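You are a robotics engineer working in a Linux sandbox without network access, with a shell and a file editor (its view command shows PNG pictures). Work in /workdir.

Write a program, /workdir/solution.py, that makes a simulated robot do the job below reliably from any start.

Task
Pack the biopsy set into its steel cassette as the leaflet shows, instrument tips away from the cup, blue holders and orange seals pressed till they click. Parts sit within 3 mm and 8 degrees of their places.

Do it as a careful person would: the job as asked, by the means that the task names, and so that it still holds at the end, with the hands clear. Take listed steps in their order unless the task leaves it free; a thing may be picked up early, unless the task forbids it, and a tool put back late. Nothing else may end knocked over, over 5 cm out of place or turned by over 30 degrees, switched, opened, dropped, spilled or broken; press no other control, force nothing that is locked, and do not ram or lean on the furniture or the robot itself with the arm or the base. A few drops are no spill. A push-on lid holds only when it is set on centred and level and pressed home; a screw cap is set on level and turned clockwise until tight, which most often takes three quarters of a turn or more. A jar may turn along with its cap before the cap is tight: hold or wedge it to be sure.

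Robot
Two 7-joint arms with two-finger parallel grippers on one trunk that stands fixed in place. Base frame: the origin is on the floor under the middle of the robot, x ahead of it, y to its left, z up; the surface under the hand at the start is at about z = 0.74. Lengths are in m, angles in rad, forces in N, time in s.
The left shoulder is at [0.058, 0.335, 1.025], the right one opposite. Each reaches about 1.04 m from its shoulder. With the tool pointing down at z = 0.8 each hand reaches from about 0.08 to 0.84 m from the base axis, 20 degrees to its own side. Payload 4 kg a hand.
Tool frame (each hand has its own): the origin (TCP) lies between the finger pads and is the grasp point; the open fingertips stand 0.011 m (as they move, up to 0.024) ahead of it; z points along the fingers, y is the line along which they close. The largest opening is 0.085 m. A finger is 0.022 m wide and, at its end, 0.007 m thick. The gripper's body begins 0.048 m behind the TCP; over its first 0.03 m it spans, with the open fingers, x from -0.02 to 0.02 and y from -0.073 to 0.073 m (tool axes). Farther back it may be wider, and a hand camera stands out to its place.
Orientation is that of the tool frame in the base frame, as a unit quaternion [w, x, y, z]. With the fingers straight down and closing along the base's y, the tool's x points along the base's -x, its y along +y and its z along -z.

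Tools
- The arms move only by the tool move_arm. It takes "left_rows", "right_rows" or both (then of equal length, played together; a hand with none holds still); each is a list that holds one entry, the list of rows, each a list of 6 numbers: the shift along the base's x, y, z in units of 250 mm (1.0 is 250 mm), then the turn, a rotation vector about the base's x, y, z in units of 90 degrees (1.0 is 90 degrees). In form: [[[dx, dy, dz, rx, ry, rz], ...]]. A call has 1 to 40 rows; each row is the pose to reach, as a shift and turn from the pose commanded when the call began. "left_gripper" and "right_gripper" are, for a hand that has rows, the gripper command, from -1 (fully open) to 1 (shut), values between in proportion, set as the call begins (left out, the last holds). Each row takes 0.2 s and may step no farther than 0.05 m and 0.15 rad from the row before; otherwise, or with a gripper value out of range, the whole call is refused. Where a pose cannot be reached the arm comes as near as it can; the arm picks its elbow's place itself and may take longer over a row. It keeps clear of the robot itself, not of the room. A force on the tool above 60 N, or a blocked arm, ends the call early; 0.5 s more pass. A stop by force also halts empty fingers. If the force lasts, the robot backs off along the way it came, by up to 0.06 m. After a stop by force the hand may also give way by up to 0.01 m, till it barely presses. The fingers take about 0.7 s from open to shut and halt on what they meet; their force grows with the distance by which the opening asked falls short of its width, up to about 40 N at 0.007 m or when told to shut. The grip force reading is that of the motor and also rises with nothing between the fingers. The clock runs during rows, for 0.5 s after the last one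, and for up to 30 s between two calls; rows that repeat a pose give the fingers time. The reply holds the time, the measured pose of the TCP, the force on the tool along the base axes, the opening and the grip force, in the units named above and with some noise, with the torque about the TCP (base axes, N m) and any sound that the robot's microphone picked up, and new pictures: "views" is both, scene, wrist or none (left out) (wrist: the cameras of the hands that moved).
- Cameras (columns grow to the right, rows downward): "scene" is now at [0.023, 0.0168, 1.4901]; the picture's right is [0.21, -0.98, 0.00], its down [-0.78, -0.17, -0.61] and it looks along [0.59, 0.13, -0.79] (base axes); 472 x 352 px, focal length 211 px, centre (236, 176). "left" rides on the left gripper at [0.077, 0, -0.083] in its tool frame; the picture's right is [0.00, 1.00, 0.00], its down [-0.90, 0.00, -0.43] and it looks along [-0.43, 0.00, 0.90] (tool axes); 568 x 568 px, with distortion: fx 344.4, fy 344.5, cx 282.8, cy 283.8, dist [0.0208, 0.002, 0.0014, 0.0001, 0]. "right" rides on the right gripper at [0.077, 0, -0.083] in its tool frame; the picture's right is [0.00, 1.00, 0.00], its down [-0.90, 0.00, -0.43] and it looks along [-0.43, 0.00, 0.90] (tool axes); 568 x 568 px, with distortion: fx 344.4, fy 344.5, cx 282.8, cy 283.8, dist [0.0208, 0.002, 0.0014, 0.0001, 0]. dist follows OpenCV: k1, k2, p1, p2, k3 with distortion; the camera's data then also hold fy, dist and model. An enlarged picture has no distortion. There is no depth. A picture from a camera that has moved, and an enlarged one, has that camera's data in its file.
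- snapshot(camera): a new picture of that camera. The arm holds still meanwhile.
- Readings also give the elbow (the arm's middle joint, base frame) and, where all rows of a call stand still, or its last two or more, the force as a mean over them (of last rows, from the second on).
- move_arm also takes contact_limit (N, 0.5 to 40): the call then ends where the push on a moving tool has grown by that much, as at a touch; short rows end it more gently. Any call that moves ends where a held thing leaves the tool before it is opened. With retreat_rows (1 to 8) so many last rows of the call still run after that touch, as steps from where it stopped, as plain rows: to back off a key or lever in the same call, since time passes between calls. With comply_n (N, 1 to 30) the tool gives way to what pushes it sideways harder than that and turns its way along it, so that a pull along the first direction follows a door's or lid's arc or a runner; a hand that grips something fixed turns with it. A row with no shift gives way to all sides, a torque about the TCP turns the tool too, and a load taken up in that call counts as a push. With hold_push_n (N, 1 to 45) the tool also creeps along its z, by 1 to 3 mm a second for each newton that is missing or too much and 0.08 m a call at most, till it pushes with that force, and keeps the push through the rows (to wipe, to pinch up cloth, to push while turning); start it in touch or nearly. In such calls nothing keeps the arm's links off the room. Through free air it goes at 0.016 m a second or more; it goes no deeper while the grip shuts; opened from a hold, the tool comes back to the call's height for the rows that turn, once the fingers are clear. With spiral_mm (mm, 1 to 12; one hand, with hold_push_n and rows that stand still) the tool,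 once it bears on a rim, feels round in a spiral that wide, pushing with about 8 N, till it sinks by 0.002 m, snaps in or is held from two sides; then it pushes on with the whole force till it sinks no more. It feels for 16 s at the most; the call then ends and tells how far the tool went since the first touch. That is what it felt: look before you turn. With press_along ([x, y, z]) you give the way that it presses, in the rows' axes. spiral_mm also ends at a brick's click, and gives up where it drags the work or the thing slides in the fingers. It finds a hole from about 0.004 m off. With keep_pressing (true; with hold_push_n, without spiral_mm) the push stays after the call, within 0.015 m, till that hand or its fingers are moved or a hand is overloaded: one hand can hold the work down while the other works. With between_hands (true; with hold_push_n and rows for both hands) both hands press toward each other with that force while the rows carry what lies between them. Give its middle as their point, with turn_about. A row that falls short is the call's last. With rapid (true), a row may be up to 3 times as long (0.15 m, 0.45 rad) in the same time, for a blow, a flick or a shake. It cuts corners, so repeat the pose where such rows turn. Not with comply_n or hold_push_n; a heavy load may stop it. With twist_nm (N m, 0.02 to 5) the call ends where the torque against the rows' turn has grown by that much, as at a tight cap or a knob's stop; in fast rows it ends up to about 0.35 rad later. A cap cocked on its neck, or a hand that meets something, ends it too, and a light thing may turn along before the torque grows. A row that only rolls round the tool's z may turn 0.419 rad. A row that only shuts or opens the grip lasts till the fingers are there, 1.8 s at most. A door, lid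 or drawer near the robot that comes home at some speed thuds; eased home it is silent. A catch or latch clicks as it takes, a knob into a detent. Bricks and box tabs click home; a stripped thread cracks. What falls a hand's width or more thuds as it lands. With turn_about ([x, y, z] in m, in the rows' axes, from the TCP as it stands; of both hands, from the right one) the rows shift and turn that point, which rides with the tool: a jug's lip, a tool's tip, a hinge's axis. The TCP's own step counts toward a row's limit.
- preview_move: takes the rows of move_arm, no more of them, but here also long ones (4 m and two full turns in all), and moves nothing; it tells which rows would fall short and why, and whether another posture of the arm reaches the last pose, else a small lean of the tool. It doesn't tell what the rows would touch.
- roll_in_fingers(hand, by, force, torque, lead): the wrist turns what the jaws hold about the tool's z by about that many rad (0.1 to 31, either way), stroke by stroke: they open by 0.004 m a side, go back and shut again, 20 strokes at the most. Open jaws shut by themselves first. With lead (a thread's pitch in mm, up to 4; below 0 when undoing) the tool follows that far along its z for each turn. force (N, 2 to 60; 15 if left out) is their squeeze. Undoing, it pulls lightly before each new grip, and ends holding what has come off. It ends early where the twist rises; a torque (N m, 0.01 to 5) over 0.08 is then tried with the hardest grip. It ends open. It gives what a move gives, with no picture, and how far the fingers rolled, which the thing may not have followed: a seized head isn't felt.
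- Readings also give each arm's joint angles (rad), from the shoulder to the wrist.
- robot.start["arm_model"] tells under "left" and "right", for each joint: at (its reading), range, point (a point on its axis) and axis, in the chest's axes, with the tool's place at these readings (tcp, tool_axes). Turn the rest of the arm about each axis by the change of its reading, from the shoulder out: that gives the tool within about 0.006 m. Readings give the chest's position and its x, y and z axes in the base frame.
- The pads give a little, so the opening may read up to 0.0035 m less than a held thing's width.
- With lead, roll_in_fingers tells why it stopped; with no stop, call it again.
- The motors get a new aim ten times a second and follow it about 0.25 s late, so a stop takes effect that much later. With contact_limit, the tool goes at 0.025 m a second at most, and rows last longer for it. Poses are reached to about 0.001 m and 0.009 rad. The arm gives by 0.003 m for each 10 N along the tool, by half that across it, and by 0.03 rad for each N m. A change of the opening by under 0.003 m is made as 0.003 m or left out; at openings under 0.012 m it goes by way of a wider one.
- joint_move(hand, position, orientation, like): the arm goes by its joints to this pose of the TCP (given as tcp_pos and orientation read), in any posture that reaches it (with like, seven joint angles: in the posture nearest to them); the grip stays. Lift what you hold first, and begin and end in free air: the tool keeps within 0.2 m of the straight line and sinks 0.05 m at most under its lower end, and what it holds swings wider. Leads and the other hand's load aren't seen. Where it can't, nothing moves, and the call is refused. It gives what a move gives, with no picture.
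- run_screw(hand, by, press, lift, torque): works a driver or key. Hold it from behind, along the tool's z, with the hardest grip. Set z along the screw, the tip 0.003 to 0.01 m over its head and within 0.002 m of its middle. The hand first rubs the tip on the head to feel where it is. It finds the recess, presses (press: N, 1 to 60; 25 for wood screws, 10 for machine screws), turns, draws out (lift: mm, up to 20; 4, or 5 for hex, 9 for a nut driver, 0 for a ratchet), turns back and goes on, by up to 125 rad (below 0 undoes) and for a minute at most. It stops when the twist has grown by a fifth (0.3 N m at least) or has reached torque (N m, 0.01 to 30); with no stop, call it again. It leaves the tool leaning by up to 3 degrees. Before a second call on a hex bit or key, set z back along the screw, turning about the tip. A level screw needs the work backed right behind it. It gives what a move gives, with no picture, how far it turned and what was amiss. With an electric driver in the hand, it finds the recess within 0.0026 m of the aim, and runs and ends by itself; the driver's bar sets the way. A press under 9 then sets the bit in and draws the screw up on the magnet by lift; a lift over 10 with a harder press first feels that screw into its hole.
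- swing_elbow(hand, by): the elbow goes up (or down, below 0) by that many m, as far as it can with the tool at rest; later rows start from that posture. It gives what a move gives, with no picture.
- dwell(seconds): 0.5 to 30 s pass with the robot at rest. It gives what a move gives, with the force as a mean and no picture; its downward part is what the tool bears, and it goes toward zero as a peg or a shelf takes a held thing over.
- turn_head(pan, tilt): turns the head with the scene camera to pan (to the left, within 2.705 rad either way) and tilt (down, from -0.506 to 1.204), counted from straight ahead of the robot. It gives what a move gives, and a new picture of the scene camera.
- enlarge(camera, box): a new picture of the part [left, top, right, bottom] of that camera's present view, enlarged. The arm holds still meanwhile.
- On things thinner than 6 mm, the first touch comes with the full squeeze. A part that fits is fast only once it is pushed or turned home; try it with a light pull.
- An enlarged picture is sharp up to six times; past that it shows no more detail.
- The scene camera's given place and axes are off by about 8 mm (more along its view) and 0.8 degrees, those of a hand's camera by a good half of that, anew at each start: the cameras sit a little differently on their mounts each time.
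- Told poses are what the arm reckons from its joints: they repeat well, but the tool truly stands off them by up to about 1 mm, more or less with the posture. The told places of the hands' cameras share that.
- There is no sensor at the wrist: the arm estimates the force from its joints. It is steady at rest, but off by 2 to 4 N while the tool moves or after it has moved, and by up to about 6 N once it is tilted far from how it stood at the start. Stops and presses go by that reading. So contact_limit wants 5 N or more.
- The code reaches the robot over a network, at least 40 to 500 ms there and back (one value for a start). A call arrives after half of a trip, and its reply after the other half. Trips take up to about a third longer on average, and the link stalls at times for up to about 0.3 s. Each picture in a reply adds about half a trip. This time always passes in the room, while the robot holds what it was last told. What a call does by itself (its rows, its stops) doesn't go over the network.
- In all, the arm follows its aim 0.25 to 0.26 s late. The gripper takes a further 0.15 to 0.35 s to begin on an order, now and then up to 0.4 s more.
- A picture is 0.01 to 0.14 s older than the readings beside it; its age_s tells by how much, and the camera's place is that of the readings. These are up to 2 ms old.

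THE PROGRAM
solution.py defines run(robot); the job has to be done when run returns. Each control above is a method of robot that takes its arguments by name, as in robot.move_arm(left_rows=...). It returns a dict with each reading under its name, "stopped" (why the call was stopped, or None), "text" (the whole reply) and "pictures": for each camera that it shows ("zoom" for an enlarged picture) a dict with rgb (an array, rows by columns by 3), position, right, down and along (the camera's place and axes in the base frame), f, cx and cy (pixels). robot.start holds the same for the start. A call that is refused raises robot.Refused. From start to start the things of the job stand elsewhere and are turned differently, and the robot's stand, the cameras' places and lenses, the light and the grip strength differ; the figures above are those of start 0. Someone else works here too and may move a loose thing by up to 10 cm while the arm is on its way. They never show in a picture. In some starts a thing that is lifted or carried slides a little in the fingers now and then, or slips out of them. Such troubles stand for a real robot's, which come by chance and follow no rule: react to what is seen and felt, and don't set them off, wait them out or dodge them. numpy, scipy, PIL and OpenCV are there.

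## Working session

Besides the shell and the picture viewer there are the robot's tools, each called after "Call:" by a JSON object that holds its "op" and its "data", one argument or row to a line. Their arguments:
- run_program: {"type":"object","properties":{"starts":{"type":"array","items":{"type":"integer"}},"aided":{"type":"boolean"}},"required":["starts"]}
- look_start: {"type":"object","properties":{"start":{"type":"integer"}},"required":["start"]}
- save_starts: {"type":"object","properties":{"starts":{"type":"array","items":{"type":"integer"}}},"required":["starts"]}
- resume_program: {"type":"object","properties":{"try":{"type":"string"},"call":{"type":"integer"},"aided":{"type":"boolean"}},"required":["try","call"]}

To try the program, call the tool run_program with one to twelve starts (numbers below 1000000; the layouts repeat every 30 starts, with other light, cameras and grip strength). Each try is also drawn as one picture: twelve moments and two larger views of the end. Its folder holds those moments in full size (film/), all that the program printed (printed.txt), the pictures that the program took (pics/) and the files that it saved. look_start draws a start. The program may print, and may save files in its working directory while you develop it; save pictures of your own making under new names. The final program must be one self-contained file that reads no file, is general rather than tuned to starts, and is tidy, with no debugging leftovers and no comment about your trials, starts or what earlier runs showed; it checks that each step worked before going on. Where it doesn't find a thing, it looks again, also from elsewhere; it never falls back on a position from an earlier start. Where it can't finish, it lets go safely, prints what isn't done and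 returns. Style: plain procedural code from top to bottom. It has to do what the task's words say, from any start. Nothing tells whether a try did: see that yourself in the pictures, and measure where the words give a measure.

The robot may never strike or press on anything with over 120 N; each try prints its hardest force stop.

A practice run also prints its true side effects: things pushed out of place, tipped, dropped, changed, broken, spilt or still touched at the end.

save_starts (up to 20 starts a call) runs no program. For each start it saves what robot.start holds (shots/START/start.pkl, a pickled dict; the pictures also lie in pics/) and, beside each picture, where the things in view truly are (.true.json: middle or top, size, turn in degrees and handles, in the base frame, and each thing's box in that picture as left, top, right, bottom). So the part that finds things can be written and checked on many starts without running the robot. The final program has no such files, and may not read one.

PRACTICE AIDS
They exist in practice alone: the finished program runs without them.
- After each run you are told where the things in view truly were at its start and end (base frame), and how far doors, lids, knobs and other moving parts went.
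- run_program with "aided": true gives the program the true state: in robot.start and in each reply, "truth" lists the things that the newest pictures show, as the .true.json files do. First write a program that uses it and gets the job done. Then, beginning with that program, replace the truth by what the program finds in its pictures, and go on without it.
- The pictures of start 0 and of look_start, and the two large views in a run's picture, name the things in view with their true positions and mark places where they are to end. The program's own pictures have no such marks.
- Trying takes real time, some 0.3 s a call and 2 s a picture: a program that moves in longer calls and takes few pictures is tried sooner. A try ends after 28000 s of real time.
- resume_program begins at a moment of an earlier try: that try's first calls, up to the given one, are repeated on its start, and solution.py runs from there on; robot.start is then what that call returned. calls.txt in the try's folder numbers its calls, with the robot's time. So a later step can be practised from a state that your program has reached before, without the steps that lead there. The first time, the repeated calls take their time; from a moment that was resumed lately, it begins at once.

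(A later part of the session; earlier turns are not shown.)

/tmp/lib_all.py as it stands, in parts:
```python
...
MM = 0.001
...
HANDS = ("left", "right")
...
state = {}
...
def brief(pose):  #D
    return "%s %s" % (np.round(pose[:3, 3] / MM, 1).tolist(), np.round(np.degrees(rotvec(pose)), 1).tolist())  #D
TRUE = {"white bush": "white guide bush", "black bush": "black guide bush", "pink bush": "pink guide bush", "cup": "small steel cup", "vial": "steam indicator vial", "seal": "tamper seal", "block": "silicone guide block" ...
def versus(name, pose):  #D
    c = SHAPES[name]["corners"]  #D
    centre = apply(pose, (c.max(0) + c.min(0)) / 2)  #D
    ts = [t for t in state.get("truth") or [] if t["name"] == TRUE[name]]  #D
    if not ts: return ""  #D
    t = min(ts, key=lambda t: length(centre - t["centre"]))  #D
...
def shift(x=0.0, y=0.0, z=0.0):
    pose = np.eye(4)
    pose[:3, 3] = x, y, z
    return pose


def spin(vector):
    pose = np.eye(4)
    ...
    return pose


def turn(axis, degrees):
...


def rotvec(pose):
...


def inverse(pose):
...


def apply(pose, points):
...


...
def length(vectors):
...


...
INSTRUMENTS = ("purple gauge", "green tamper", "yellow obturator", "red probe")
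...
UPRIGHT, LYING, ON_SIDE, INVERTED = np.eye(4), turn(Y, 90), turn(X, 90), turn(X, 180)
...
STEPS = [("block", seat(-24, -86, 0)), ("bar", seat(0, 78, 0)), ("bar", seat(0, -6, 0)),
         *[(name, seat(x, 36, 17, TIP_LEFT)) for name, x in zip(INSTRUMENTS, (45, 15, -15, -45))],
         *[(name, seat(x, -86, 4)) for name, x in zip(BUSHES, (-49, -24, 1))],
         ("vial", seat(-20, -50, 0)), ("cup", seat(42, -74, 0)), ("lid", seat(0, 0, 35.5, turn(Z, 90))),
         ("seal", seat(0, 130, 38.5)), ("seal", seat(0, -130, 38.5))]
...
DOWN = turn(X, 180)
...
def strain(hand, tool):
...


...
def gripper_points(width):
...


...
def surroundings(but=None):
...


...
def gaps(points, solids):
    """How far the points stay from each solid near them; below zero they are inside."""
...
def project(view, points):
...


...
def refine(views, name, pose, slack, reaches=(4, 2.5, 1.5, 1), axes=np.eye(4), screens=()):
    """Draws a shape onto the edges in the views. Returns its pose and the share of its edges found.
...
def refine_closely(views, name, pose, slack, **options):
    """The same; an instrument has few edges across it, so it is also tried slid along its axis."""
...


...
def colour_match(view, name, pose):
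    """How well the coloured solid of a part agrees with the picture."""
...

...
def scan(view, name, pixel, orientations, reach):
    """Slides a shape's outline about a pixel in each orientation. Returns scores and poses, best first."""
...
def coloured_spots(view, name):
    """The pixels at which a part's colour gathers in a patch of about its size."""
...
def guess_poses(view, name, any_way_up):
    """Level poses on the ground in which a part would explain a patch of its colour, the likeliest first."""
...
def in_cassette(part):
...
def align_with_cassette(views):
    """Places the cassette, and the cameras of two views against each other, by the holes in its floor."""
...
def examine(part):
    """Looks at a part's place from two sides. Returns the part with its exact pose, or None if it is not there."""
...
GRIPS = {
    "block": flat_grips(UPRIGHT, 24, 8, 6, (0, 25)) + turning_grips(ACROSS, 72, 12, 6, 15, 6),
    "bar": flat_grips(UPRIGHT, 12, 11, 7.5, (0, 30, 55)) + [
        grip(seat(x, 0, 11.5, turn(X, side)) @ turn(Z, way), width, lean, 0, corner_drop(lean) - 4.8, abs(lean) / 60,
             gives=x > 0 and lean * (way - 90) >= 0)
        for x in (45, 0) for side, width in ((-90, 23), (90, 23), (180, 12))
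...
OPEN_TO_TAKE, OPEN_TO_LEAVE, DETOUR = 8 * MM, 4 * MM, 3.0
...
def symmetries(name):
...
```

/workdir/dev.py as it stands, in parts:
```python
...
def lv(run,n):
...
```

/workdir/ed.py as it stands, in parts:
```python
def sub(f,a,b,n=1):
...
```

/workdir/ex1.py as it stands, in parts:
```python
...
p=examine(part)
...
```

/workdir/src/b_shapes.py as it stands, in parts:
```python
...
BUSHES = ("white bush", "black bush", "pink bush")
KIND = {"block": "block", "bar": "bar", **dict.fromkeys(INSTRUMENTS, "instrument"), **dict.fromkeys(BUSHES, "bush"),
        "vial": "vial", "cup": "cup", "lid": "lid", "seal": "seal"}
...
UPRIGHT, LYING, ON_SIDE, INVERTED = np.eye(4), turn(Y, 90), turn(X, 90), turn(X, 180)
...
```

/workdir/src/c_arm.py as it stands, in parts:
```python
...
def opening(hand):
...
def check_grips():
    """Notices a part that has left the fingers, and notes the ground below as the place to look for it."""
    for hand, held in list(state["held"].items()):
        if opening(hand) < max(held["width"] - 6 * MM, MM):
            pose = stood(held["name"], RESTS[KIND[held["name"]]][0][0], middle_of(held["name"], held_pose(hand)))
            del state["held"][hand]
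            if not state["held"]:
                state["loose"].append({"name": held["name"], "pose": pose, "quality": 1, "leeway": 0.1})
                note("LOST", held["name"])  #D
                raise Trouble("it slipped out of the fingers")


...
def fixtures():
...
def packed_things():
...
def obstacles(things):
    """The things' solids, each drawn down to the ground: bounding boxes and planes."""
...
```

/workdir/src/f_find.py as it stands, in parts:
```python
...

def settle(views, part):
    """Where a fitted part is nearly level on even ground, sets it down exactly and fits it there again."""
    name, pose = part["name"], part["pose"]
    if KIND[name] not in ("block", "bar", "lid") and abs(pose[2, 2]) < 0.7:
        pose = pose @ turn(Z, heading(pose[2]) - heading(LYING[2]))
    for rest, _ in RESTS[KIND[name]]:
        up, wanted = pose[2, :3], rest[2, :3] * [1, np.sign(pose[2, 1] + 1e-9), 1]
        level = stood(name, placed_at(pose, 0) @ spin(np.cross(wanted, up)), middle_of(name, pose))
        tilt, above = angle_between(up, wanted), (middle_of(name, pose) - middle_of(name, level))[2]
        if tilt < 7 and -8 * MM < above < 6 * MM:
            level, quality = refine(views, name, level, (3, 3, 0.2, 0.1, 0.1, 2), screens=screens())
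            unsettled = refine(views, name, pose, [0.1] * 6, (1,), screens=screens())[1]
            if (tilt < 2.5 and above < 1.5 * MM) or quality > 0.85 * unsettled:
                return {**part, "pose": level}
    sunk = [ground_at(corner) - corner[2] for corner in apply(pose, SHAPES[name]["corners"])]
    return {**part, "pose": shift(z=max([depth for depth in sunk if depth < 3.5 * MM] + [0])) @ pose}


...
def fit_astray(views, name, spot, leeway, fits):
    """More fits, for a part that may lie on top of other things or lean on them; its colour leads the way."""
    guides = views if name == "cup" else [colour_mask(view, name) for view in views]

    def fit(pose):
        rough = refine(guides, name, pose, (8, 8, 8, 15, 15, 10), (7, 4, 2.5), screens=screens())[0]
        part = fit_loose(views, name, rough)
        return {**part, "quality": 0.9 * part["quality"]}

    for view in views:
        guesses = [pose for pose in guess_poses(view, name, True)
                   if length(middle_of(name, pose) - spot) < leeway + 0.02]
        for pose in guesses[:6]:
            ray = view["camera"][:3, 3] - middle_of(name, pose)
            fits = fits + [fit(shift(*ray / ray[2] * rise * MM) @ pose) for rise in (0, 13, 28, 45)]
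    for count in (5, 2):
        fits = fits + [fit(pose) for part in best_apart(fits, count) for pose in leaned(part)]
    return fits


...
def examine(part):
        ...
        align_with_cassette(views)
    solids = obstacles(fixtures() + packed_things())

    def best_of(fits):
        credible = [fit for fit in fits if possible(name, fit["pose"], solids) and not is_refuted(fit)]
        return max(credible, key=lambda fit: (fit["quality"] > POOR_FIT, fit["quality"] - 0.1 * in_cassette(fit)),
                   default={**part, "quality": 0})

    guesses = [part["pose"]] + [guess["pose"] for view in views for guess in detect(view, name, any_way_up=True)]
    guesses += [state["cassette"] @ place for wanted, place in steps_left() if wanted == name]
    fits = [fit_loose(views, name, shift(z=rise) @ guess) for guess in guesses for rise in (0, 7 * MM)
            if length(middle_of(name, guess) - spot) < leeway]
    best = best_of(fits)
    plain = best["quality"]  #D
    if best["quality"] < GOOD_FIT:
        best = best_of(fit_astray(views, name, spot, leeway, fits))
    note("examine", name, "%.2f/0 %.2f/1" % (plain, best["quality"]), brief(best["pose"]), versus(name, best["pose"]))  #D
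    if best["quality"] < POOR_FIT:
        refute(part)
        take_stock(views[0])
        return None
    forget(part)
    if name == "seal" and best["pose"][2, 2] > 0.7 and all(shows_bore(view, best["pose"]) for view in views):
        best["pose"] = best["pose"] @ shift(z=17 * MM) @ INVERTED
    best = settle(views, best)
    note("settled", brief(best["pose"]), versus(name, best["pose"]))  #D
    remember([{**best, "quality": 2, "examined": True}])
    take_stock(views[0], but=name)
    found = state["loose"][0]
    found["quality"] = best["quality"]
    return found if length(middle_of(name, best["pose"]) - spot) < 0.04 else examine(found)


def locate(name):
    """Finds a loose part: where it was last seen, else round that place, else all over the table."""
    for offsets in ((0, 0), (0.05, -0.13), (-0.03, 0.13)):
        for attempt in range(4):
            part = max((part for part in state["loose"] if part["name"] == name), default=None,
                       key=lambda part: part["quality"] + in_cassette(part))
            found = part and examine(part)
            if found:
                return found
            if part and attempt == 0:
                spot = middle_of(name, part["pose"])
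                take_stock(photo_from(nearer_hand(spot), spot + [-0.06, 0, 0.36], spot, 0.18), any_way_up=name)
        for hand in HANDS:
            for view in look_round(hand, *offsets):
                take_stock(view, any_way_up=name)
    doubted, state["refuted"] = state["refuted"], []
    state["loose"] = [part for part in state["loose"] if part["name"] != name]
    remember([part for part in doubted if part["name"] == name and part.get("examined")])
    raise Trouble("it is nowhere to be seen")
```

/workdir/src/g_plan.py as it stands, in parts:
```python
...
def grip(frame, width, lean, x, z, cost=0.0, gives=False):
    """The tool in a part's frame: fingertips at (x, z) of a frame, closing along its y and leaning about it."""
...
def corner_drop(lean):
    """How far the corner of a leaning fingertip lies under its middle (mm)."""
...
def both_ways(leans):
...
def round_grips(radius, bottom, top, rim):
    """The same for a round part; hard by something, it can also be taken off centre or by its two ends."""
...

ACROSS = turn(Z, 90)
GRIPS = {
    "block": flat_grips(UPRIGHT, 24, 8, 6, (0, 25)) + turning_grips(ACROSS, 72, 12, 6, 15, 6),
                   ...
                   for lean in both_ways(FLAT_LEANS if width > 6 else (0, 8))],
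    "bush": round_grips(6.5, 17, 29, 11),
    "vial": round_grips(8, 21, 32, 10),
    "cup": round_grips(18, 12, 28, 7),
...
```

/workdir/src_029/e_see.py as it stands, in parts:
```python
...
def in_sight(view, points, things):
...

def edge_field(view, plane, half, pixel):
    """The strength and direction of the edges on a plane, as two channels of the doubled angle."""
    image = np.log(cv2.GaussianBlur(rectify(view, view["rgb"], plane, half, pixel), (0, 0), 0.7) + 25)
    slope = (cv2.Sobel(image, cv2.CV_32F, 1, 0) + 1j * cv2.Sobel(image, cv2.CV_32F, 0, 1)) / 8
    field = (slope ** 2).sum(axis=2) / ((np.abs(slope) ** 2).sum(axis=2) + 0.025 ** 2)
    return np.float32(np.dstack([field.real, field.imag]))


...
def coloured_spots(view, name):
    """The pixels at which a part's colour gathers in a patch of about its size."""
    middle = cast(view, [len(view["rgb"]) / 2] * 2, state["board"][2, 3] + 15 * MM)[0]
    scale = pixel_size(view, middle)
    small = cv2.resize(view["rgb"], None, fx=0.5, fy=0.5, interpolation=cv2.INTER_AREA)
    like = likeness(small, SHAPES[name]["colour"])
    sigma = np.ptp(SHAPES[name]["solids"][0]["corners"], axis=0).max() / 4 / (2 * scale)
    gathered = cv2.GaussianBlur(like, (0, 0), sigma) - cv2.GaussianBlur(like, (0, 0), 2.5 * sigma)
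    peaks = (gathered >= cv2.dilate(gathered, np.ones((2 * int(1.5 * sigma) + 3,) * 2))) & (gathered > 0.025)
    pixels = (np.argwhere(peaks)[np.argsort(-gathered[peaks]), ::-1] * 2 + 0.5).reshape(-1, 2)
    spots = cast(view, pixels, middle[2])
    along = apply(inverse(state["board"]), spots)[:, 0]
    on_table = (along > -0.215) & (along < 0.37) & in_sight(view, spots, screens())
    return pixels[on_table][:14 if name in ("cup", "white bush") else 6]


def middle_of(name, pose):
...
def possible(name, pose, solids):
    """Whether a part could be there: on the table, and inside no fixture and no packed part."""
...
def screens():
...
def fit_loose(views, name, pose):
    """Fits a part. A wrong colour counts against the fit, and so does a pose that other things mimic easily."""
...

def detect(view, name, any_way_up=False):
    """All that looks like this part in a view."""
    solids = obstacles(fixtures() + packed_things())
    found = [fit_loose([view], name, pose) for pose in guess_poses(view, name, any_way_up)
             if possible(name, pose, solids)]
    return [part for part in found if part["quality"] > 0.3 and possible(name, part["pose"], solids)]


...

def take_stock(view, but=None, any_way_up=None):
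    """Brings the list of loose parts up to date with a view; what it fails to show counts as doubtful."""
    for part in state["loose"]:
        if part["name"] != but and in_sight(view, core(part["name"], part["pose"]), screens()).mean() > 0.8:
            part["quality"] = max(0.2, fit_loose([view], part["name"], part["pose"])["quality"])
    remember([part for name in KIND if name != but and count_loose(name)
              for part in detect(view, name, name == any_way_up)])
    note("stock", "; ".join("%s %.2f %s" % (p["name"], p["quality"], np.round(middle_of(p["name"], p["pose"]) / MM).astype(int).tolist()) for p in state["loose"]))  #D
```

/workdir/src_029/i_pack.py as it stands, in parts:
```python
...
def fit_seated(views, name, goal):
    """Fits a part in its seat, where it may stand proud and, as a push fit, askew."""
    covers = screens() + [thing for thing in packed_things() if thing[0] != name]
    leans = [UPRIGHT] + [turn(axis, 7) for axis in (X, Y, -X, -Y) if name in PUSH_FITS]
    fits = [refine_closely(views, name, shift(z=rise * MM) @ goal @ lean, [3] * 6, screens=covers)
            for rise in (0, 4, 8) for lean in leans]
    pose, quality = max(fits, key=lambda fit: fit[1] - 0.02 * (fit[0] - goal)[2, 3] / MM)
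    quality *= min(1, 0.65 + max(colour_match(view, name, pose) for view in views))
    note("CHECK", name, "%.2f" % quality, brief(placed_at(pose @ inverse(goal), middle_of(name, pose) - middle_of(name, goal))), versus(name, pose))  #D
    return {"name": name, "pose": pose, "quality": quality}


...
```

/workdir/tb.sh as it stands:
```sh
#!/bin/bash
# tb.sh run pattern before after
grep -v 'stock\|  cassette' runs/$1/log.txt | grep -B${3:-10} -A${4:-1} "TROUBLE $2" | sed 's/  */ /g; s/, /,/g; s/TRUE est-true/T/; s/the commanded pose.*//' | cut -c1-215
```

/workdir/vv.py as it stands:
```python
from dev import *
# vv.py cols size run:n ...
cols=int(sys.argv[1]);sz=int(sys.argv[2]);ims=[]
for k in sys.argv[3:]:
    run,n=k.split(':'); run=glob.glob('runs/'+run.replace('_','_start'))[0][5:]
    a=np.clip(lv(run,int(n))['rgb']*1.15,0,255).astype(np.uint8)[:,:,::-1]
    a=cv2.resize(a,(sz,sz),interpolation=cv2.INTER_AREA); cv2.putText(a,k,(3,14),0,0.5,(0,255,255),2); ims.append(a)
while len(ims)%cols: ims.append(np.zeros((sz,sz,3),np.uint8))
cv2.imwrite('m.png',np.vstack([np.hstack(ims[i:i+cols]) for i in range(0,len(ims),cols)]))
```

View /workdir/m.png

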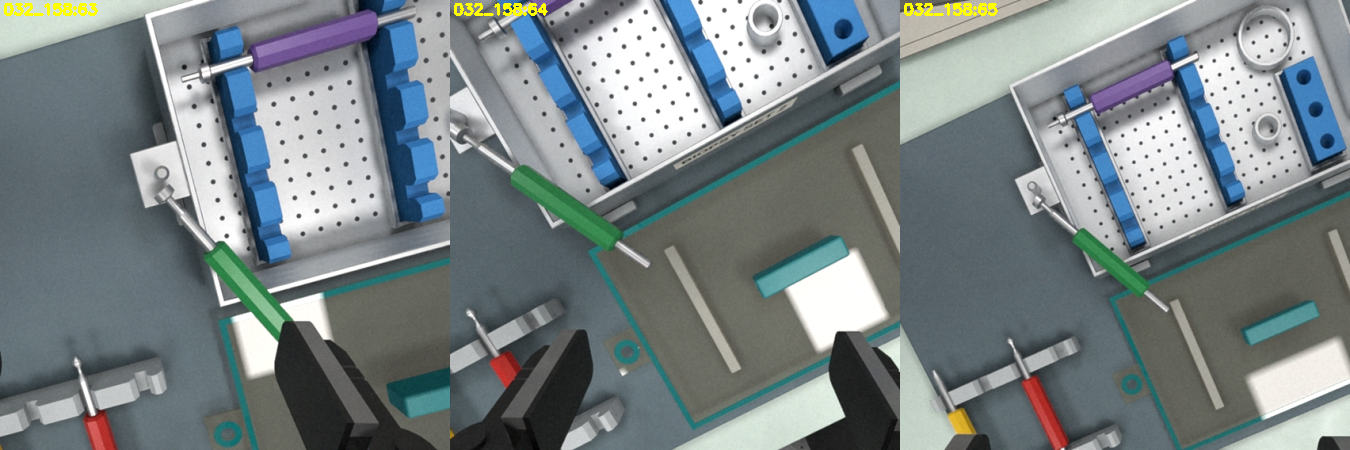

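```bash
cd /workdir && cat ex1.py; cat reg.py | head -40; cat > d1.py <<'EOF'
from dev import *
name='green tamper'
for n in (63,64,65,267,268):
    v=lv('032_start158',n); state.update(v['state'])
    t=[t for t in state['truth'] if t['name']==TRUE[name]][0]
    px=project(v,np.array(t['centre'])); print(n,px,coloured_spots(v,name))
    r=scan(v,name,px,[turn(Z,y)@LYING for y in range(0,360,4)],0.03)
    print('   ',[(round(s,2),round(colour_match(v,name,p),2)) for s,p in r[:3]],len(guess_poses(v,name,True)))
EOF
python3 d1.py
```

```text
from dev import *
# replays examine() on saved views: ex1.py run n name
R,n,name=sys.argv[1],int(sys.argv[2]),sys.argv[3]
views=[lv(R,k) for k in (n,n+1)]; state.update(views[1]['state']); state['refuted']=[]
import dev; dev.look_twice=lambda *a: views
part=max((p for p in state['loose'] if p['name']==name),key=lambda p:p['quality'])
p=examine(part)
if p:
    goal=state['cassette']@[s for s in steps_left() if s[0]==name][0][1]
    print('in place',in_place(p,goal,SEATED))
    try: plan(name,goal,p)
    except Trouble as e: print(e)
# reg.py tag names run_dirs... : replays every examine() of these runs and compares with the truth
import sys,re,os
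os.environ['OMP_NUM_THREADS']='1'; os.environ['OPENBLAS_NUM_THREADS']='1'
import dev
from dev import *
from multiprocessing import Pool
cv2.setNumThreads(1)
tag,names=sys.argv[1],sys.argv[2]
jobs=[]
for R in sys.argv[3:]:
    R=os.path.basename(R); last=None; seen={}
    for l in open('runs/%s/log.txt'%R):
        m=re.search(r'photo (\d+)',l)
        if m: last=int(m.group(1))
        m=re.search(r'examine ([a-z ]+) \d',l)
        if m and re.search(names,m.group(1)):
            seen[m.group(1)]=seen.get(m.group(1),0)+1
            if seen[m.group(1)]<14: jobs.append((R,last-1,m.group(1)))
class Again(Exception): pass
def job(a):
    R,n,name=a
    views=[lv(R,k) for k in (n,n+1)]; state.clear(); state.update(views[1]['state']); state['refuted']=[]
    calls=[]
    def lt(*a):
        if calls: raise Again
        calls.append(1); return views
    dev.look_twice=lt; dev.note=lambda *a:None; dev.take_stock=lambda *a,**k:None
    c=[p for p in state['loose'] if p['name']==name]
    if not c: return a,'none'
    mid=cast(views[1],[len(views[1]['rgb'])/2]*2,0.755)[0]
    part=min(c,key=lambda p:length(middle_of(name,p['pose'])-mid))
    spot=middle_of(name,part['pose'])
    ts=[t for t in state['truth'] if t['name']==TRUE[name]]
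    near=min([length(np.array(t['centre'])-spot) for t in ts]+[9])
    try: p=examine(part)
    except Again: p=state['loose'][0]
    return a,'near %3.0f/%3.0f '%(min(near/MM,999),part.get('leeway',.025)/MM)+('-' if not p else '%.2f %s'%(p['quality'],versus(name,p['pose'])[13:] or 'PHANTOM'))
with Pool(os.cpu_count()) as P, open('/tmp/reg_%s.txt'%tag,'w') as f:
    for a,r in P.imap(job,jobs): print(*a,r,file=f,flush=True)
63 [307.01 358.71] []
    [(0.59, np.float32(0.37)), (0.5, np.float32(0.36)), (0.49, np.float32(0.35))] 0
64 [133.01 252.78] []
    [(0.58, np.float32(0.54)), (0.57, np.float32(0.62)), (0.54, np.float32(0.6))] 0
65 [256.47 323.22] []
    [(0.55, np.float32(0.76)), (0.54, np.float32(0.75)), (0.53, np.float32(0.76))] 0
267 [276.99 439.16] [[298.5 434.5]]
    [(0.52, np.float32(0.64)), (0.5, np.float32(0.65)), (0.41, np.float32(0.0))] 2
268 [234.91 565.99] []
    [(0.41, 0.0), (0.41, 0.0), (0.4, 0.0)] 0
```

```bash
cd /workdir && ./tb.sh 032_start163 "cup the fing" 16 0 | grep -v 'photo\|opens' | sed 's/stops so far.*//' | head -34; grep -n 'photo' runs/032_start163/log.txt | awk '$2>1380 && $2<1480' | head -12; ./tb.sh 032_start164 "black bush no" 4 0 | head -6
```

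```text
1234.3 135 r [620.0,-108.2,884.0] [3.6,-18.2,21.8] err [-0.3,-0.2,0.5] F [1.2,1.5,0.2] w 0.0852 0.0
1235.8 146 examine cup 0.42/0 0.47/1 [764.9,-126.0,746.6] [-9.7,-31.3,6.7] T [54.6,27.8,-36.6] yaw -10.0 tilt 48 (est 32.7)
1235.8 146 settled [764.9,-126.0,749.8] [-9.7,-31.3,6.7] T [54.6,27.8,-33.4] yaw -10.0 tilt 48 (est 32.7)
1235.8 148 plan cup 1.33 66 | take right g14 1.2 [754,-125,784,-13,-5,157] | seat right g14 0.1 [748,-124,786,0,-24,0]
1254.9 148 r [753.0,-128.7,828.9] [-12.2,-4.5,157.4] err [0.5,-0.1,0.2] F [1.1,1.7,0.3] w 0.0444 0.0
1256.0 148 r [752.8,-128.8,828.5] [-12.4,-4.2,157.3] err [0.3,-0.2,-0.2] F [1.0,1.6,0.4] w 0.0444 0.1
1257.6 148 last look cup 0.36 0.63 [-1.0,0.2,-0.0] [-0.0,-0.0,0.1] T [53.6,28.0,-33.4] yaw -10.0 tilt 48 (est 32.7)
1259.7 148 r [752.6,-126.7,805.6] [-12.6,-4.5,157.8] err [0.3,-0.2,-0.1] F [0.5,0.4,0.8] w 0.0444 0.2
1262.4 148 r [753.6,-125.1,783.8] [-12.6,-4.5,157.8] err [0.5,-0.4,-0.1] F [-0.3,-0.5,0.5] w 0.0444 0.0
1264.6 148 r [753.2,-124.6,784.1] [-12.4,-4.4,157.8] err [0.1,0.1,0.2] F [1.1,0.7,0.9] w 0.0 26.5
1266.3 148 r [753.1,-124.6,783.9] [-12.4,-4.4,157.8] err [0.0,0.1,-0.0] F [1.0,-0.4,0.6] w 0.0444 0.0
1268.4 148 r [751.7,-128.6,828.4] [-11.8,-4.5,157.8] err [0.1,-0.3,-0.3] F [2.7,0.8,-0.8] w 0.0449 0.0
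1268.4 148 TROUBLE cup the fingers missed it
--
1575.2 244 examine cup 0.43/0 0.43/1 [749.7,-124.8,746.1] [0.8,30.3,-0.5] T [53.8,27.0,-36.8] yaw -10.0 tilt 48 (est 30.3)
1575.2 244 settled [749.7,-124.8,749.0] [0.8,30.3,-0.5] T [53.8,27.0,-33.8] yaw -10.0 tilt 48 (est 30.3)
1575.2 246 plan cup 6.02 65 | take right g16 2.3 [756,-125,780,1,-8,-1] | place right g16 0.7 [711,-268,778,20,-34,58] | take right g13 0.0 [710,-260,782,0,-16,0] | seat right g13 0.0 [751,-126,786,2,-16,15]
1589.1 246 r [757.0,-124.8,825.9] [0.7,-7.3,-0.9] err [0.9,0.9,0.7] F [0.7,-0.3,0.7] w 0.0444 0.1
1590.6 246 last look cup 0.62 0.66 [1.1,-0.8,-0.0] [0.0,-0.1,-0.4] T [54.9,26.2,-33.9] yaw -10.0 tilt 48 (est 30.1)
1592.7 246 r [757.5,-125.3,803.5] [0.7,-7.6,-1.4] err [0.3,0.9,1.3] F [2.0,-1.2,0.3] w 0.0444 0.1
1594.2 246 r [758.1,-126.2,802.4] [0.7,-7.6,-1.4] err [1.1,0.6,1.1] F [1.2,0.0,0.3] w 0.0444 0.0
1595.7 246 r [757.2,-126.2,802.5] [0.7,-8.1,-0.8] err [0.7,0.6,1.3] F [1.6,0.2,-0.2] w 0.0444 0.0
1597.2 246 r [757.2,-126.3,802.2] [0.7,-8.0,-0.8] err [0.8,0.5,1.2] F [1.6,0.2,-0.2] w 0.0444 0.0
1599.9 246 r [757.3,-125.7,780.1] [0.7,-8.0,-1.4] err [0.9,0.8,1.1] F [0.5,0.8,1.1] w 0.0449 0.1
1601.6 246 r [757.0,-125.9,780.1] [0.6,-7.7,-1.4] err [0.6,0.6,1.1] F [1.4,0.9,-0.6] w 0.0 25.5
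1603.5 246 r [757.4,-125.8,780.1] [0.8,-7.6,-1.3] err [1.0,0.7,1.1] F [0.5,0.2,-0.2] w 0.0451 0.1
1605.8 246 r [757.8,-125.3,826.4] [0.8,-7.2,-1.3] err [0.4,1.0,1.3] F [1.0,-0.8,-0.5] w 0.0451 0.1
1605.8 246 TROUBLE cup the fingers missed it
--
1904.7 338 examine cup 0.47/0 0.47/1 [749.6,-124.2,746.6] [2.2,29.6,-1.3] T [53.5,27.2,-36.2] yaw -10.0 tilt 48 (est 29.7)
1904.7 338 settled [749.6,-124.2,750.0] [2.2,29.6,-1.3] T [53.5,27.2,-32.8] yaw -10.0 tilt 48 (est 29.7)
1904.7 339 plan cup 2.23 4 | take right g15 1.8 [756,-126,786,2,-2,-2] | seat right g15 0.4 [745,-121,787,-4,-32,-15]
1917.5 339 r [755.8,-127.9,829.8] [1.7,-2.6,-1.8] err [-0.1,-1.0,-1.0] F [0.5,0.0,-0.4] w 0.0444 0.1
1919.1 339 last look cup 0.45 0.71 [-0.0,0.5,0.0] [-0.0,-0.0,0.1] T [53.5,27.7,-32.8] yaw -10.0 tilt 48 (est 29.7)
1046.2 144 r [481.7,-19.7,891.1] [5.7,-17.3,36.3] err [0.3,0.3,-0.7] F [0.7,0.3,0.1] w 0.0848 0.1 stops so far: 1
1047.7 144 photo 103 right
1047.7 151 examine black bush 0.31/0 0.66/1 [581.5,-60.5,768.1] [-58.0,55.5,79.1] T [-0.1,0.4,0.4] yaw -171.0 tilt 75 (est 72.8)
1047.7 151 settled [581.5,-60.5,768.1] [-58.1,55.4,78.9] T [-0.1,0.4,0.4] yaw -171.0 tilt 75 (est 72.8)
1047.7 153 TROUBLE black bush no grip reaches it
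--
```

```bash
cd /workdir && grep -B1 '^1235.8.*examine' runs/032_start163/log.txt | head -1; grep '^1235.8.*photo' runs/032_start163/log.txt;  n=$(grep '^1235.8.*photo' runs/032_start163/log.txt | awk '{print $4}'); python3 vv.py 4 400 032_163:$((n-1)) 032_163:$n 032_164:102 032_164:103
```

```text
1235.8   135     cassette 91 91 [-0.01, 0.16, 0.07, 0.02]
1235.8   135     photo 118 right
```

View /workdir/m.png

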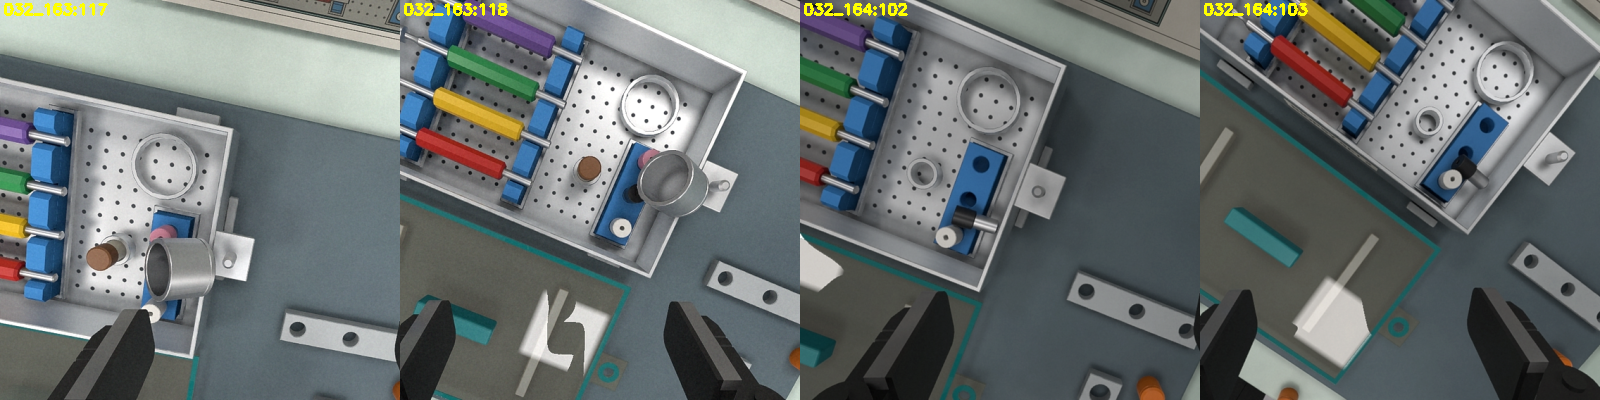

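```bash
cd /workdir && cat > e.py <<'EOF'
from ed import sub
sub('e_see.py','''    on_table = (along > -0.215) & (along < 0.37) & in_sight(view, spots, screens())
    return pixels[on_table][:14 if name in ("cup", "white bush") else 6]
''','''    covers = screens() if name in GREY else [("leaflet", state["leaflet"])]
    on_table = (along > -0.215) & (along < 0.37) & in_sight(view, spots, covers)
    return pixels[on_table][:14 if name in GREY else 6]
''')
sub('b_shapes.py','''KIND = {''','''GREY = ("cup", "white bush")
KIND = {''')
sub('e_see.py','''def edge_field(''','''def raised(view, name, pose, rise):
    """A pose moved along the line of sight until it is higher by so much."""
    ray = view["camera"][:3, 3] - middle_of(name, pose)
    return shift(*ray / ray[2] * rise) @ pose


def edge_field(''')
sub('e_see.py','''    """All that looks like this part in a view."""
    solids = obstacles(fixtures() + packed_things())
    found = [fit_loose([view], name, pose) for pose in guess_poses(view, name, any_way_up)
             if possible(name, pose, solids)]
''','''    """All that looks like this part in a view; one that has gone astray may be any way up or on top of things."""
    solids = obstacles(fixtures() + packed_things())
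    rises = (0, 0.02, 0.04) if astray and name not in GREY else (0,)
    poses = [raised(view, name, pose, rise) for pose in guess_poses(view, name, astray) for rise in rises]
    found = [fit_loose([view], name, pose) for pose in poses if possible(name, pose, solids)]
''')
sub('e_see.py','def detect(view, name, any_way_up=False):','def detect(view, name, astray=False):')
sub('e_see.py','def take_stock(view, but=None, any_way_up=None):','def take_stock(view, but=None, astray=None):')
sub('e_see.py','detect(view, name, name == any_way_up)','detect(view, name, name == astray)')
sub('f_find.py','any_way_up=name','astray=name',2)
sub('f_find.py','any_way_up=True','astray=True')
sub('f_find.py','''        for pose in guesses[:6]:
            ray = view["camera"][:3, 3] - middle_of(name, pose)
            fits = fits + [fit(shift(*ray / ray[2] * rise * MM) @ pose) for rise in (0, 13, 28, 45)]
''','''        fits = fits + [fit(raised(view, name, pose, rise * MM)) for pose in guesses[:6] for rise in (0, 13, 28, 45)]
''')
sub('c_arm.py','''        if opening(hand) < max(held["width"] - 6 * MM, MM):
            pose =''','''        if MM < opening(hand) < held["width"] - 6 * MM:
            state["reply"] = state["robot"].dwell(seconds=1)
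            held["width"] = opening(hand)
        if opening(hand) <= MM:
            pose =''')
sub('g_plan.py','''ACROSS = turn(Z, 90)
''','''def foot_grips(radius):
    """Grips on the lower end of a round part that lies with its head in a tight spot."""
    return [grip(UPRIGHT, 2 * radius, lean, np.sign(lean) * (3.5 - corner_drop(90 - lean)), 5, 3)
            for lean in both_ways((74, 90, 106))]


ACROSS = turn(Z, 90)
''')
sub('g_plan.py','round_grips(6.5, 17, 29, 11),','round_grips(6.5, 17, 29, 11) + foot_grips(5),')
sub('g_plan.py','round_grips(8, 21, 32, 10),','round_grips(8, 21, 32, 10) + foot_grips(7),')
EOF
python3 e.py; python3 ex1.py 032_start164 102 'black bush' | cut -c1-300; python3 ex1.py 032_start158 63 'green tamper' | grep -v stock | cut -c1-300; cat > d1.py <<'EOF'
from dev import *
name='green tamper'
for n in (65,66,69,269,270,273):
    v=lv('032_start158',n); state.update(v['state'])
    print(n,[('%.2f'%p['quality'],versus(name,p['pose'])[13:35]) for p in sorted(detect(v,name,True),key=lambda p:-p['quality'])[:2]])
EOF
python3 d1.py
```

```text
    cassette 67 66 [-0.21, 0.04, 0.19, -0.01]
    cassette 78 77 [0.07, -0.05, 0.01, -0.01]
examine black bush 0.48/0 0.66/1 [581.5, -60.5, 768.1] [-58.0, 55.5, 79.1] TRUE est-true [-0.1, 0.4, 0.4] yaw -171.0 tilt 75 (est 72.8)
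settled [581.5, -60.5, 768.1] [-58.1, 55.4, 78.9] TRUE est-true [-0.1, 0.4, 0.4] yaw -171.0 tilt 75 (est 72.8)
stock black bush 2.00 [580, -39, 775]; seal 0.94 [332, -45, 749]; seal 0.94 [505, -210, 759]; vial 0.83 [560, -332, 767]; lid 0.80 [452, 50, 767]; pink bush 0.70 [624, -298, 762]; cup 0.69 [677, -300, 754]
in place False
    cassette 75 75 [0.15, -0.08, -0.07, 0.01]
    cassette 88 88 [-0.05, -0.12, 0.07, -0.01]
examine green tamper 0.69/0 0.69/1 [646.0, 101.0, 794.8] [-20.9, 89.2, 20.7] TRUE est-true [-0.3, -0.7, 0.7] yaw -154.0 tilt 158 (est 90.9)
settled [646.0, 101.0, 794.8] [-21.0, 89.2, 20.6] TRUE est-true [-0.3, -0.7, 0.7] yaw -154.0 tilt 158 (est 90.9)
    cassette 75 75 [-0.0, 0.01, 0.02, -0.0]
    cassette 88 88 [0.01, -0.01, -0.03, 0.01]
examine green tamper 0.69/0 0.69/1 [646.0, 101.0, 794.7] [-20.7, 89.1, 20.8] TRUE est-true [-0.3, -0.7, 0.6] yaw -154.0 tilt 158 (est 90.8)
settled [646.0, 101.0, 794.7] [-20.9, 89.0, 20.6] TRUE est-true [-0.3, -0.7, 0.6] yaw -154.0 tilt 158 (est 90.8)
in place False
plan green tamper 0.25 9 | take right g18 0.2 [640, 98, 815, 4, -15, 26] | seat right g18 0.1 [725, 29, 789, 1, -24, 91]
65 [('0.50', ' [1.5, 1.2, 5.3] yaw -'), ('0.41', ' [-10.2, -5.5, 4.9] ya')]
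66 [('0.51', ' [5.1, 2.3, 0.3] yaw -'), ('0.46', ' [-6.8, -3.9, 1.3] yaw')]
69 []
269 [('0.54', ' [0.8, 4.6, -1.1] yaw '), ('0.54', ' [-3.4, -18.9, -0.3] y')]
270 [('0.63', ' [-1.7, -14.9, -0.5] y'), ('0.52', ' [3.7, -11.3, 18.3] ya')]
273 []
```

```bash
cd /workdir && cat > d1.py <<'EOF'
from dev import *
import dev
R,n,name='032_start164',102,'black bush'
views=[lv(R,k) for k in (n,n+1)]; state.update(views[1]['state']); state['refuted']=[]
dev.look_twice=lambda *a: views; dev.note=lambda *a:None
part=examine(max((p for p in state['loose'] if p['name']==name),key=lambda p:p['quality']))
print(brief(inverse(state['cassette'])@part['pose']), part['pose'][:3,2])
res=[]; obs=[(t[0],obstacles([t])) for t in surroundings(but=part)]
for g,ch in enumerate(GRIPS['bush']):
    for s in symmetries(name):
        tool=part['pose']@s@ch['pose']
        if tool[2,2]>-0.6: continue
        pts=apply(tool,gripper_points(ch['width']+OPEN_TO_LEAVE))
        gs=[(round(float(gaps(pts,o).min()/MM),1),nm) for nm,o in obs]
        res.append((min(gs)[0],g,np.round(np.degrees(rotvec(tool@DOWN))).tolist(),sorted(gs)[:3],[round(float(strain(h,tool)),1) for h in HANDS]))
for r in sorted(res,reverse=True)[:12]: print(r)
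EOF
python3 d1.py
```

```text
[-33.8, -110.8, 16.0] [-58.2, 55.3, 78.9] [-0.05  0.95  0.3 ]
(-1.2, 31, [12.0, 11.0, 97.0], [(-1.2, 'walls'), (-1.1, 'block'), (4.2, 'white bush')], [inf, 0.1])
(-1.2, 30, [-10.0, 12.0, -82.0], [(-1.2, 'walls'), (-1.1, 'block'), (4.2, 'white bush')], [inf, 0.1])
(-1.4, 27, [17.0, 0.0, 3.0], [(-1.4, 'walls'), (2.6, 'white bush'), (6.0, 'board')], [1.5, 0.0])
(-1.5, 33, [15.0, -38.0, 89.0], [(-1.5, 'walls'), (2.9, 'block'), (3.8, 'white bush')], [inf, 1.0])
(-1.5, 33, [3.0, -49.0, 87.0], [(-1.5, 'walls'), (-0.2, 'block'), (2.7, 'white bush')], [1.2, 2.3])
(-1.5, 32, [2.0, -25.0, 89.0], [(-1.5, 'walls'), (-1.1, 'block'), (1.7, 'white bush')], [0.5, 0.4])
(-1.5, 31, [1.0, -1.0, 93.0], [(-1.5, 'walls'), (2.3, 'block'), (3.1, 'white bush')], [0.3, 0.1])
(-1.5, 31, [-10.0, -12.0, 88.0], [(-1.5, 'walls'), (-1.1, 'block'), (2.0, 'white bush')], [0.3, 0.0])
(-1.5, 30, [13.0, -10.0, -91.0], [(-1.5, 'walls'), (-1.1, 'block'), (2.0, 'white bush')], [0.0, 0.3])
(-1.5, 30, [1.0, 1.0, -87.0], [(-1.5, 'walls'), (2.3, 'block'), (3.1, 'white bush')], [0.0, 0.1])
(-1.5, 29, [25.0, 2.0, -88.0], [(-1.5, 'walls'), (-1.1, 'block'), (1.7, 'white bush')], [0.0, 0.3])
(-1.5, 28, [49.0, 3.0, -83.0], [(-1.5, 'walls'), (-0.2, 'block'), (2.7, 'white bush')], [0.0, 1.3])
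```

```bash
cd /workdir && cat > e.py <<'EOF'
from ed import sub
sub('g_plan.py','''def foot_grips(radius):
    """Grips on the lower end of a round part that lies with its head in a tight spot."""
    return [grip(UPRIGHT, 2 * radius, lean, np.sign(lean) * (3.5 - corner_drop(90 - lean)), 5, 3)
            for lean in both_ways((74, 90, 106))]


''','')
sub('g_plan.py',' + foot_grips(5),',',')
sub('g_plan.py',' + foot_grips(7),',',')
EOF
python3 e.py; cat > fl1.py <<'EOF'
from dev import *
import re,os,dev
from multiprocessing import Pool
cv2.setNumThreads(1)
cases=[]
for R in sorted(glob.glob('runs/030*')+glob.glob('runs/032*')):
    last=None
    for l in open(R+'/log.txt'):
        m=re.search(r'photo (\d+)',l)
        if m: last=int(m.group(1))
        m=re.search(r'(examine|CHECK) (red probe|yellow obturator|green tamper|purple gauge).*TRUE',l)
        if m:
            vs=[np.array(eval(x)) for x in re.findall(r'\[[-0-9., ]+\]',l)]
            if length(vs[2])<20: cases.append((R[5:],last,m.group(1),m.group(2),vs))
def one(c):
    R,n,kind,name,vs=c; views=[lv(R,n-1),lv(R,n)]; state.update(views[1]['state']); dev.note=lambda *a:None
    if kind=='CHECK': pose=shift(*vs[0]*MM)@state['cassette']@dict(STEPS)[name]
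    else: pose=shift(*vs[0]*MM)@spin(np.radians(vs[1]))
    if in_cassette({'name':name,'pose':pose}): align_with_cassette(views)
    if length(vs[2])>9: pose=pose@INVERTED
    out=[]
    for start in (UPRIGHT,INVERTED):
        p,q=refine_closely(views,name,pose@start,[3]*6,screens=screens())
        qs=[refine(views,name,p@start@f,[0.1]*6,(1,),screens=screens())[1] for f in (UPRIGHT,INVERTED)]
        out+= [q,qs[0]-qs[1]]
    return out
if __name__=='__main__':
    with Pool(2) as P: res=np.array(P.map(one,cases))
    for kind in ('examine','CHECK'):
        for name in INSTRUMENTS:
            m=np.array([c[2]==kind and c[3]==name for c in cases]); s=res[m]
            print(kind,name,len(s),'separate',np.percentile(s[:,0]-s[:,2],[0,10,50]).round(3).tolist(),'from right',np.percentile(s[:,1],[0,10,50]).round(3).tolist(),'from wrong',np.percentile(s[:,3],[0,10,50]).round(3).tolist())
    for c,r in zip(cases,res):
        if min(r[0]-r[2],r[1],r[3])<0.025 or length(c[4][2])>9: print(c[:4],r.round(3).tolist(),length(c[4][2]).round())
EOF
time OMP_NUM_THREADS=1 python3 fl1.py
```

```text
examine purple gauge 35 separate [0.027, 0.111, 0.136] from right [0.06, 0.117, 0.136] from wrong [0.028, 0.07, 0.125]
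examine green tamper 28 separate [0.098, 0.146, 0.176] from right [0.101, 0.15, 0.172] from wrong [0.095, 0.129, 0.164]
examine yellow obturator 27 separate [0.027, 0.063, 0.086] from right [0.027, 0.07, 0.086] from wrong [0.026, 0.067, 0.077]
examine red probe 42 separate [0.032, 0.054, 0.08] from right [0.031, 0.045, 0.082] from wrong [0.031, 0.04, 0.075]
CHECK purple gauge 41 separate [0.1, 0.108, 0.141] from right [0.097, 0.105, 0.142] from wrong [0.085, 0.103, 0.136]
CHECK green tamper 35 separate [0.151, 0.175, 0.218] from right [0.152, 0.185, 0.212] from wrong [0.13, 0.172, 0.204]
CHECK yellow obturator 35 separate [0.051, 0.086, 0.1] from right [0.056, 0.085, 0.101] from wrong [0.049, 0.077, 0.096]
CHECK red probe 35 separate [0.042, 0.068, 0.085] from right [0.043, 0.072, 0.086] from wrong [0.045, 0.067, 0.085]
('032_start161', 78, 'examine', 'purple gauge') [0.597, 0.06, 0.569, 0.028] 13.0
('032_start161', 83, 'CHECK', 'purple gauge') [0.804, 0.144, 0.662, 0.138] 16.0
('032_start161', 164, 'CHECK', 'purple gauge') [0.797, 0.143, 0.658, 0.139] 14.0
real	0m47.809s
user	1m30.919s
sys	0m0.875s
```

```bash
cd /workdir && cat > e.py <<'EOF'
from ed import sub
sub('f_find.py','''def settle(views, part):''','''def quality_at(views, name, pose):
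    return refine(views, name, pose, [0.1] * 6, (1,), screens=screens())[1]


def tip_as_seen(views, name, pose):
    """Both ends of an instrument's handle look alike: turns its pose end for end if the tip fits better there."""
    flips = (UPRIGHT, INVERTED) if name in INSTRUMENTS else (UPRIGHT,)
    return pose @ max(flips, key=lambda flip: quality_at(views, name, pose @ flip))


def settle(views, part):''')
sub('f_find.py','''            unsettled = refine(views, name, pose, [0.1] * 6, (1,), screens=screens())[1]
            if (tilt < 2.5 and above < 1.5 * MM) or quality > 0.85 * unsettled:
''','''            if (tilt < 2.5 and above < 1.5 * MM) or quality > 0.85 * quality_at(views, name, pose):
''')
sub('f_find.py','''    best = settle(views, best)
''','''    best = settle(views, {**best, "pose": tip_as_seen(views, name, best["pose"])})
''')
sub('i_pack.py','''    return {"name": name, "pose": pose, "quality": quality}
''','''    return {"name": name, "pose": tip_as_seen(views, name, pose), "quality": quality}
''')
EOF
python3 e.py; cat > d1.py <<'EOF'
from dev import *
import dev
R,n,name='032_start163',117,'cup'
views=[lv(R,k) for k in (n,n+1)]; state.update(views[1]['state']); state['refuted']=[]
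align_with_cassette(views)
t=[t for t in state['truth'] if t['name']==TRUE[name]][0]; c=np.array(t['centre']); print(t)
best=max((fit_loose(views,name,shift(*c)@turn(Z,y)@turn(X,48)@shift(z=-0.014)) for y in range(0,360,15)),key=lambda p:p['quality'])
print('true fit',best['quality'],best['pose'][:3,2],versus(name,best['pose']),possible(name,best['pose'],obstacles(fixtures()+packed_things())))
for v in views:
    print(project(v,c),np.round(coloured_spots(v,name)).tolist())
    for p in guess_poses(v,name,True)[:12]: print('   ',np.round(project(v,middle_of(name,p))),p[:3,2])
    r=scan(v,name,project(v,c),[turn(Z,y)@turn(Y,a) for a in (0,22,45,67,90) for y in range(0,360,20)],0.012)
    print([(round(s,2),p[:3,2]) for s,p in r[:4]])
EOF
python3 d1.py
```

```text
    cassette 67 64 [-0.03, -0.23, -0.2, -0.03]
    cassette 91 91 [-0.01, 0.16, 0.07, 0.02]
{'name': 'small steel cup', 'centre': [0.703, -0.152, 0.795], 'size': [0.036, 0.036, 0.028], 'yaw': -10.0, 'tilt': 48, 'foot_top_z': [0.769, 0.82]}
true fit 0.7266596813233672 [0.   0.75 0.66] TRUE est-true [0.9, -0.6, -0.0] yaw -10.0 tilt 48 (est 48.7) True
[253.54 382.75] [[454.0, 472.0], [530.0, 486.0], [138.0, 436.0], [296.0, 204.0], [150.0, 174.0], [290.0, 274.0], [122.0, 312.0], [456.0, 150.0], [188.0, 334.0], [426.0, 66.0], [108.0, 66.0], [208.0, 82.0]]
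    [153. 183.] [-1.  0.  0.]
    [278. 210.] [-1.  0.  0.]
    [523. 507.] [-0.97 -0.26  0.  ]
    [289. 264.] [0. 1. 0.]
    [160. 423.] [-1.  0.  0.]
    [298. 223.] [0. 1. 0.]
    [277. 250.] [ 0. -0. -1.]
    [101.  58.] [-1.  0.  0.]
    [474. 141.] [-1.  0.  0.]
    [91. 63.] [1. 0. 0.]
    [485. 147.] [1. 0. 0.]
    [283. 254.] [-0. -1.  0.]
[(0.52, array([-0.16,  0.91,  0.39])), (0.46, array([-0.86, -0.31,  0.39])), (0.41, array([0.12, 0.7 , 0.71])), (0.39, array([ 0.29, -0.24,  0.93]))]
[385.39 264.29] [[490.0, 406.0], [72.0, 256.0], [340.0, 358.0], [206.0, 304.0], [272.0, 456.0], [188.0, 484.0], [94.0, 188.0], [130.0, 136.0], [144.0, 76.0], [92.0, 516.0], [312.0, 186.0], [46.0, 356.0], [104.0, 382.0]]
    [ 85. 200.] [1. 0. 0.]
    [481. 403.] [1. 0. 0.]
    [480. 402.] [-1.  0.  0.]
    [ 78. 176.] [-1.  0.  0.]
    [ 70. 245.] [1. 0. 0.]
    [ 70. 245.] [-1.  0.  0.]
    [146. 132.] [-1.  0.  0.]
    [205. 470.] [-0. -1.  0.]
    [146. 141.] [1. 0. 0.]
    [205. 472.] [0. 1. 0.]
    [342. 173.] [ 0. -0. -1.]
    [170.  74.] [-1.  0.  0.]
[(0.67, array([-0.19,  0.32,  0.93])), (0.67, array([-0.07,  0.37,  0.93])), (0.62, array([-0.29,  0.24,  0.93])), (0.61, array([0.07, 0.37, 0.93]))]
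```

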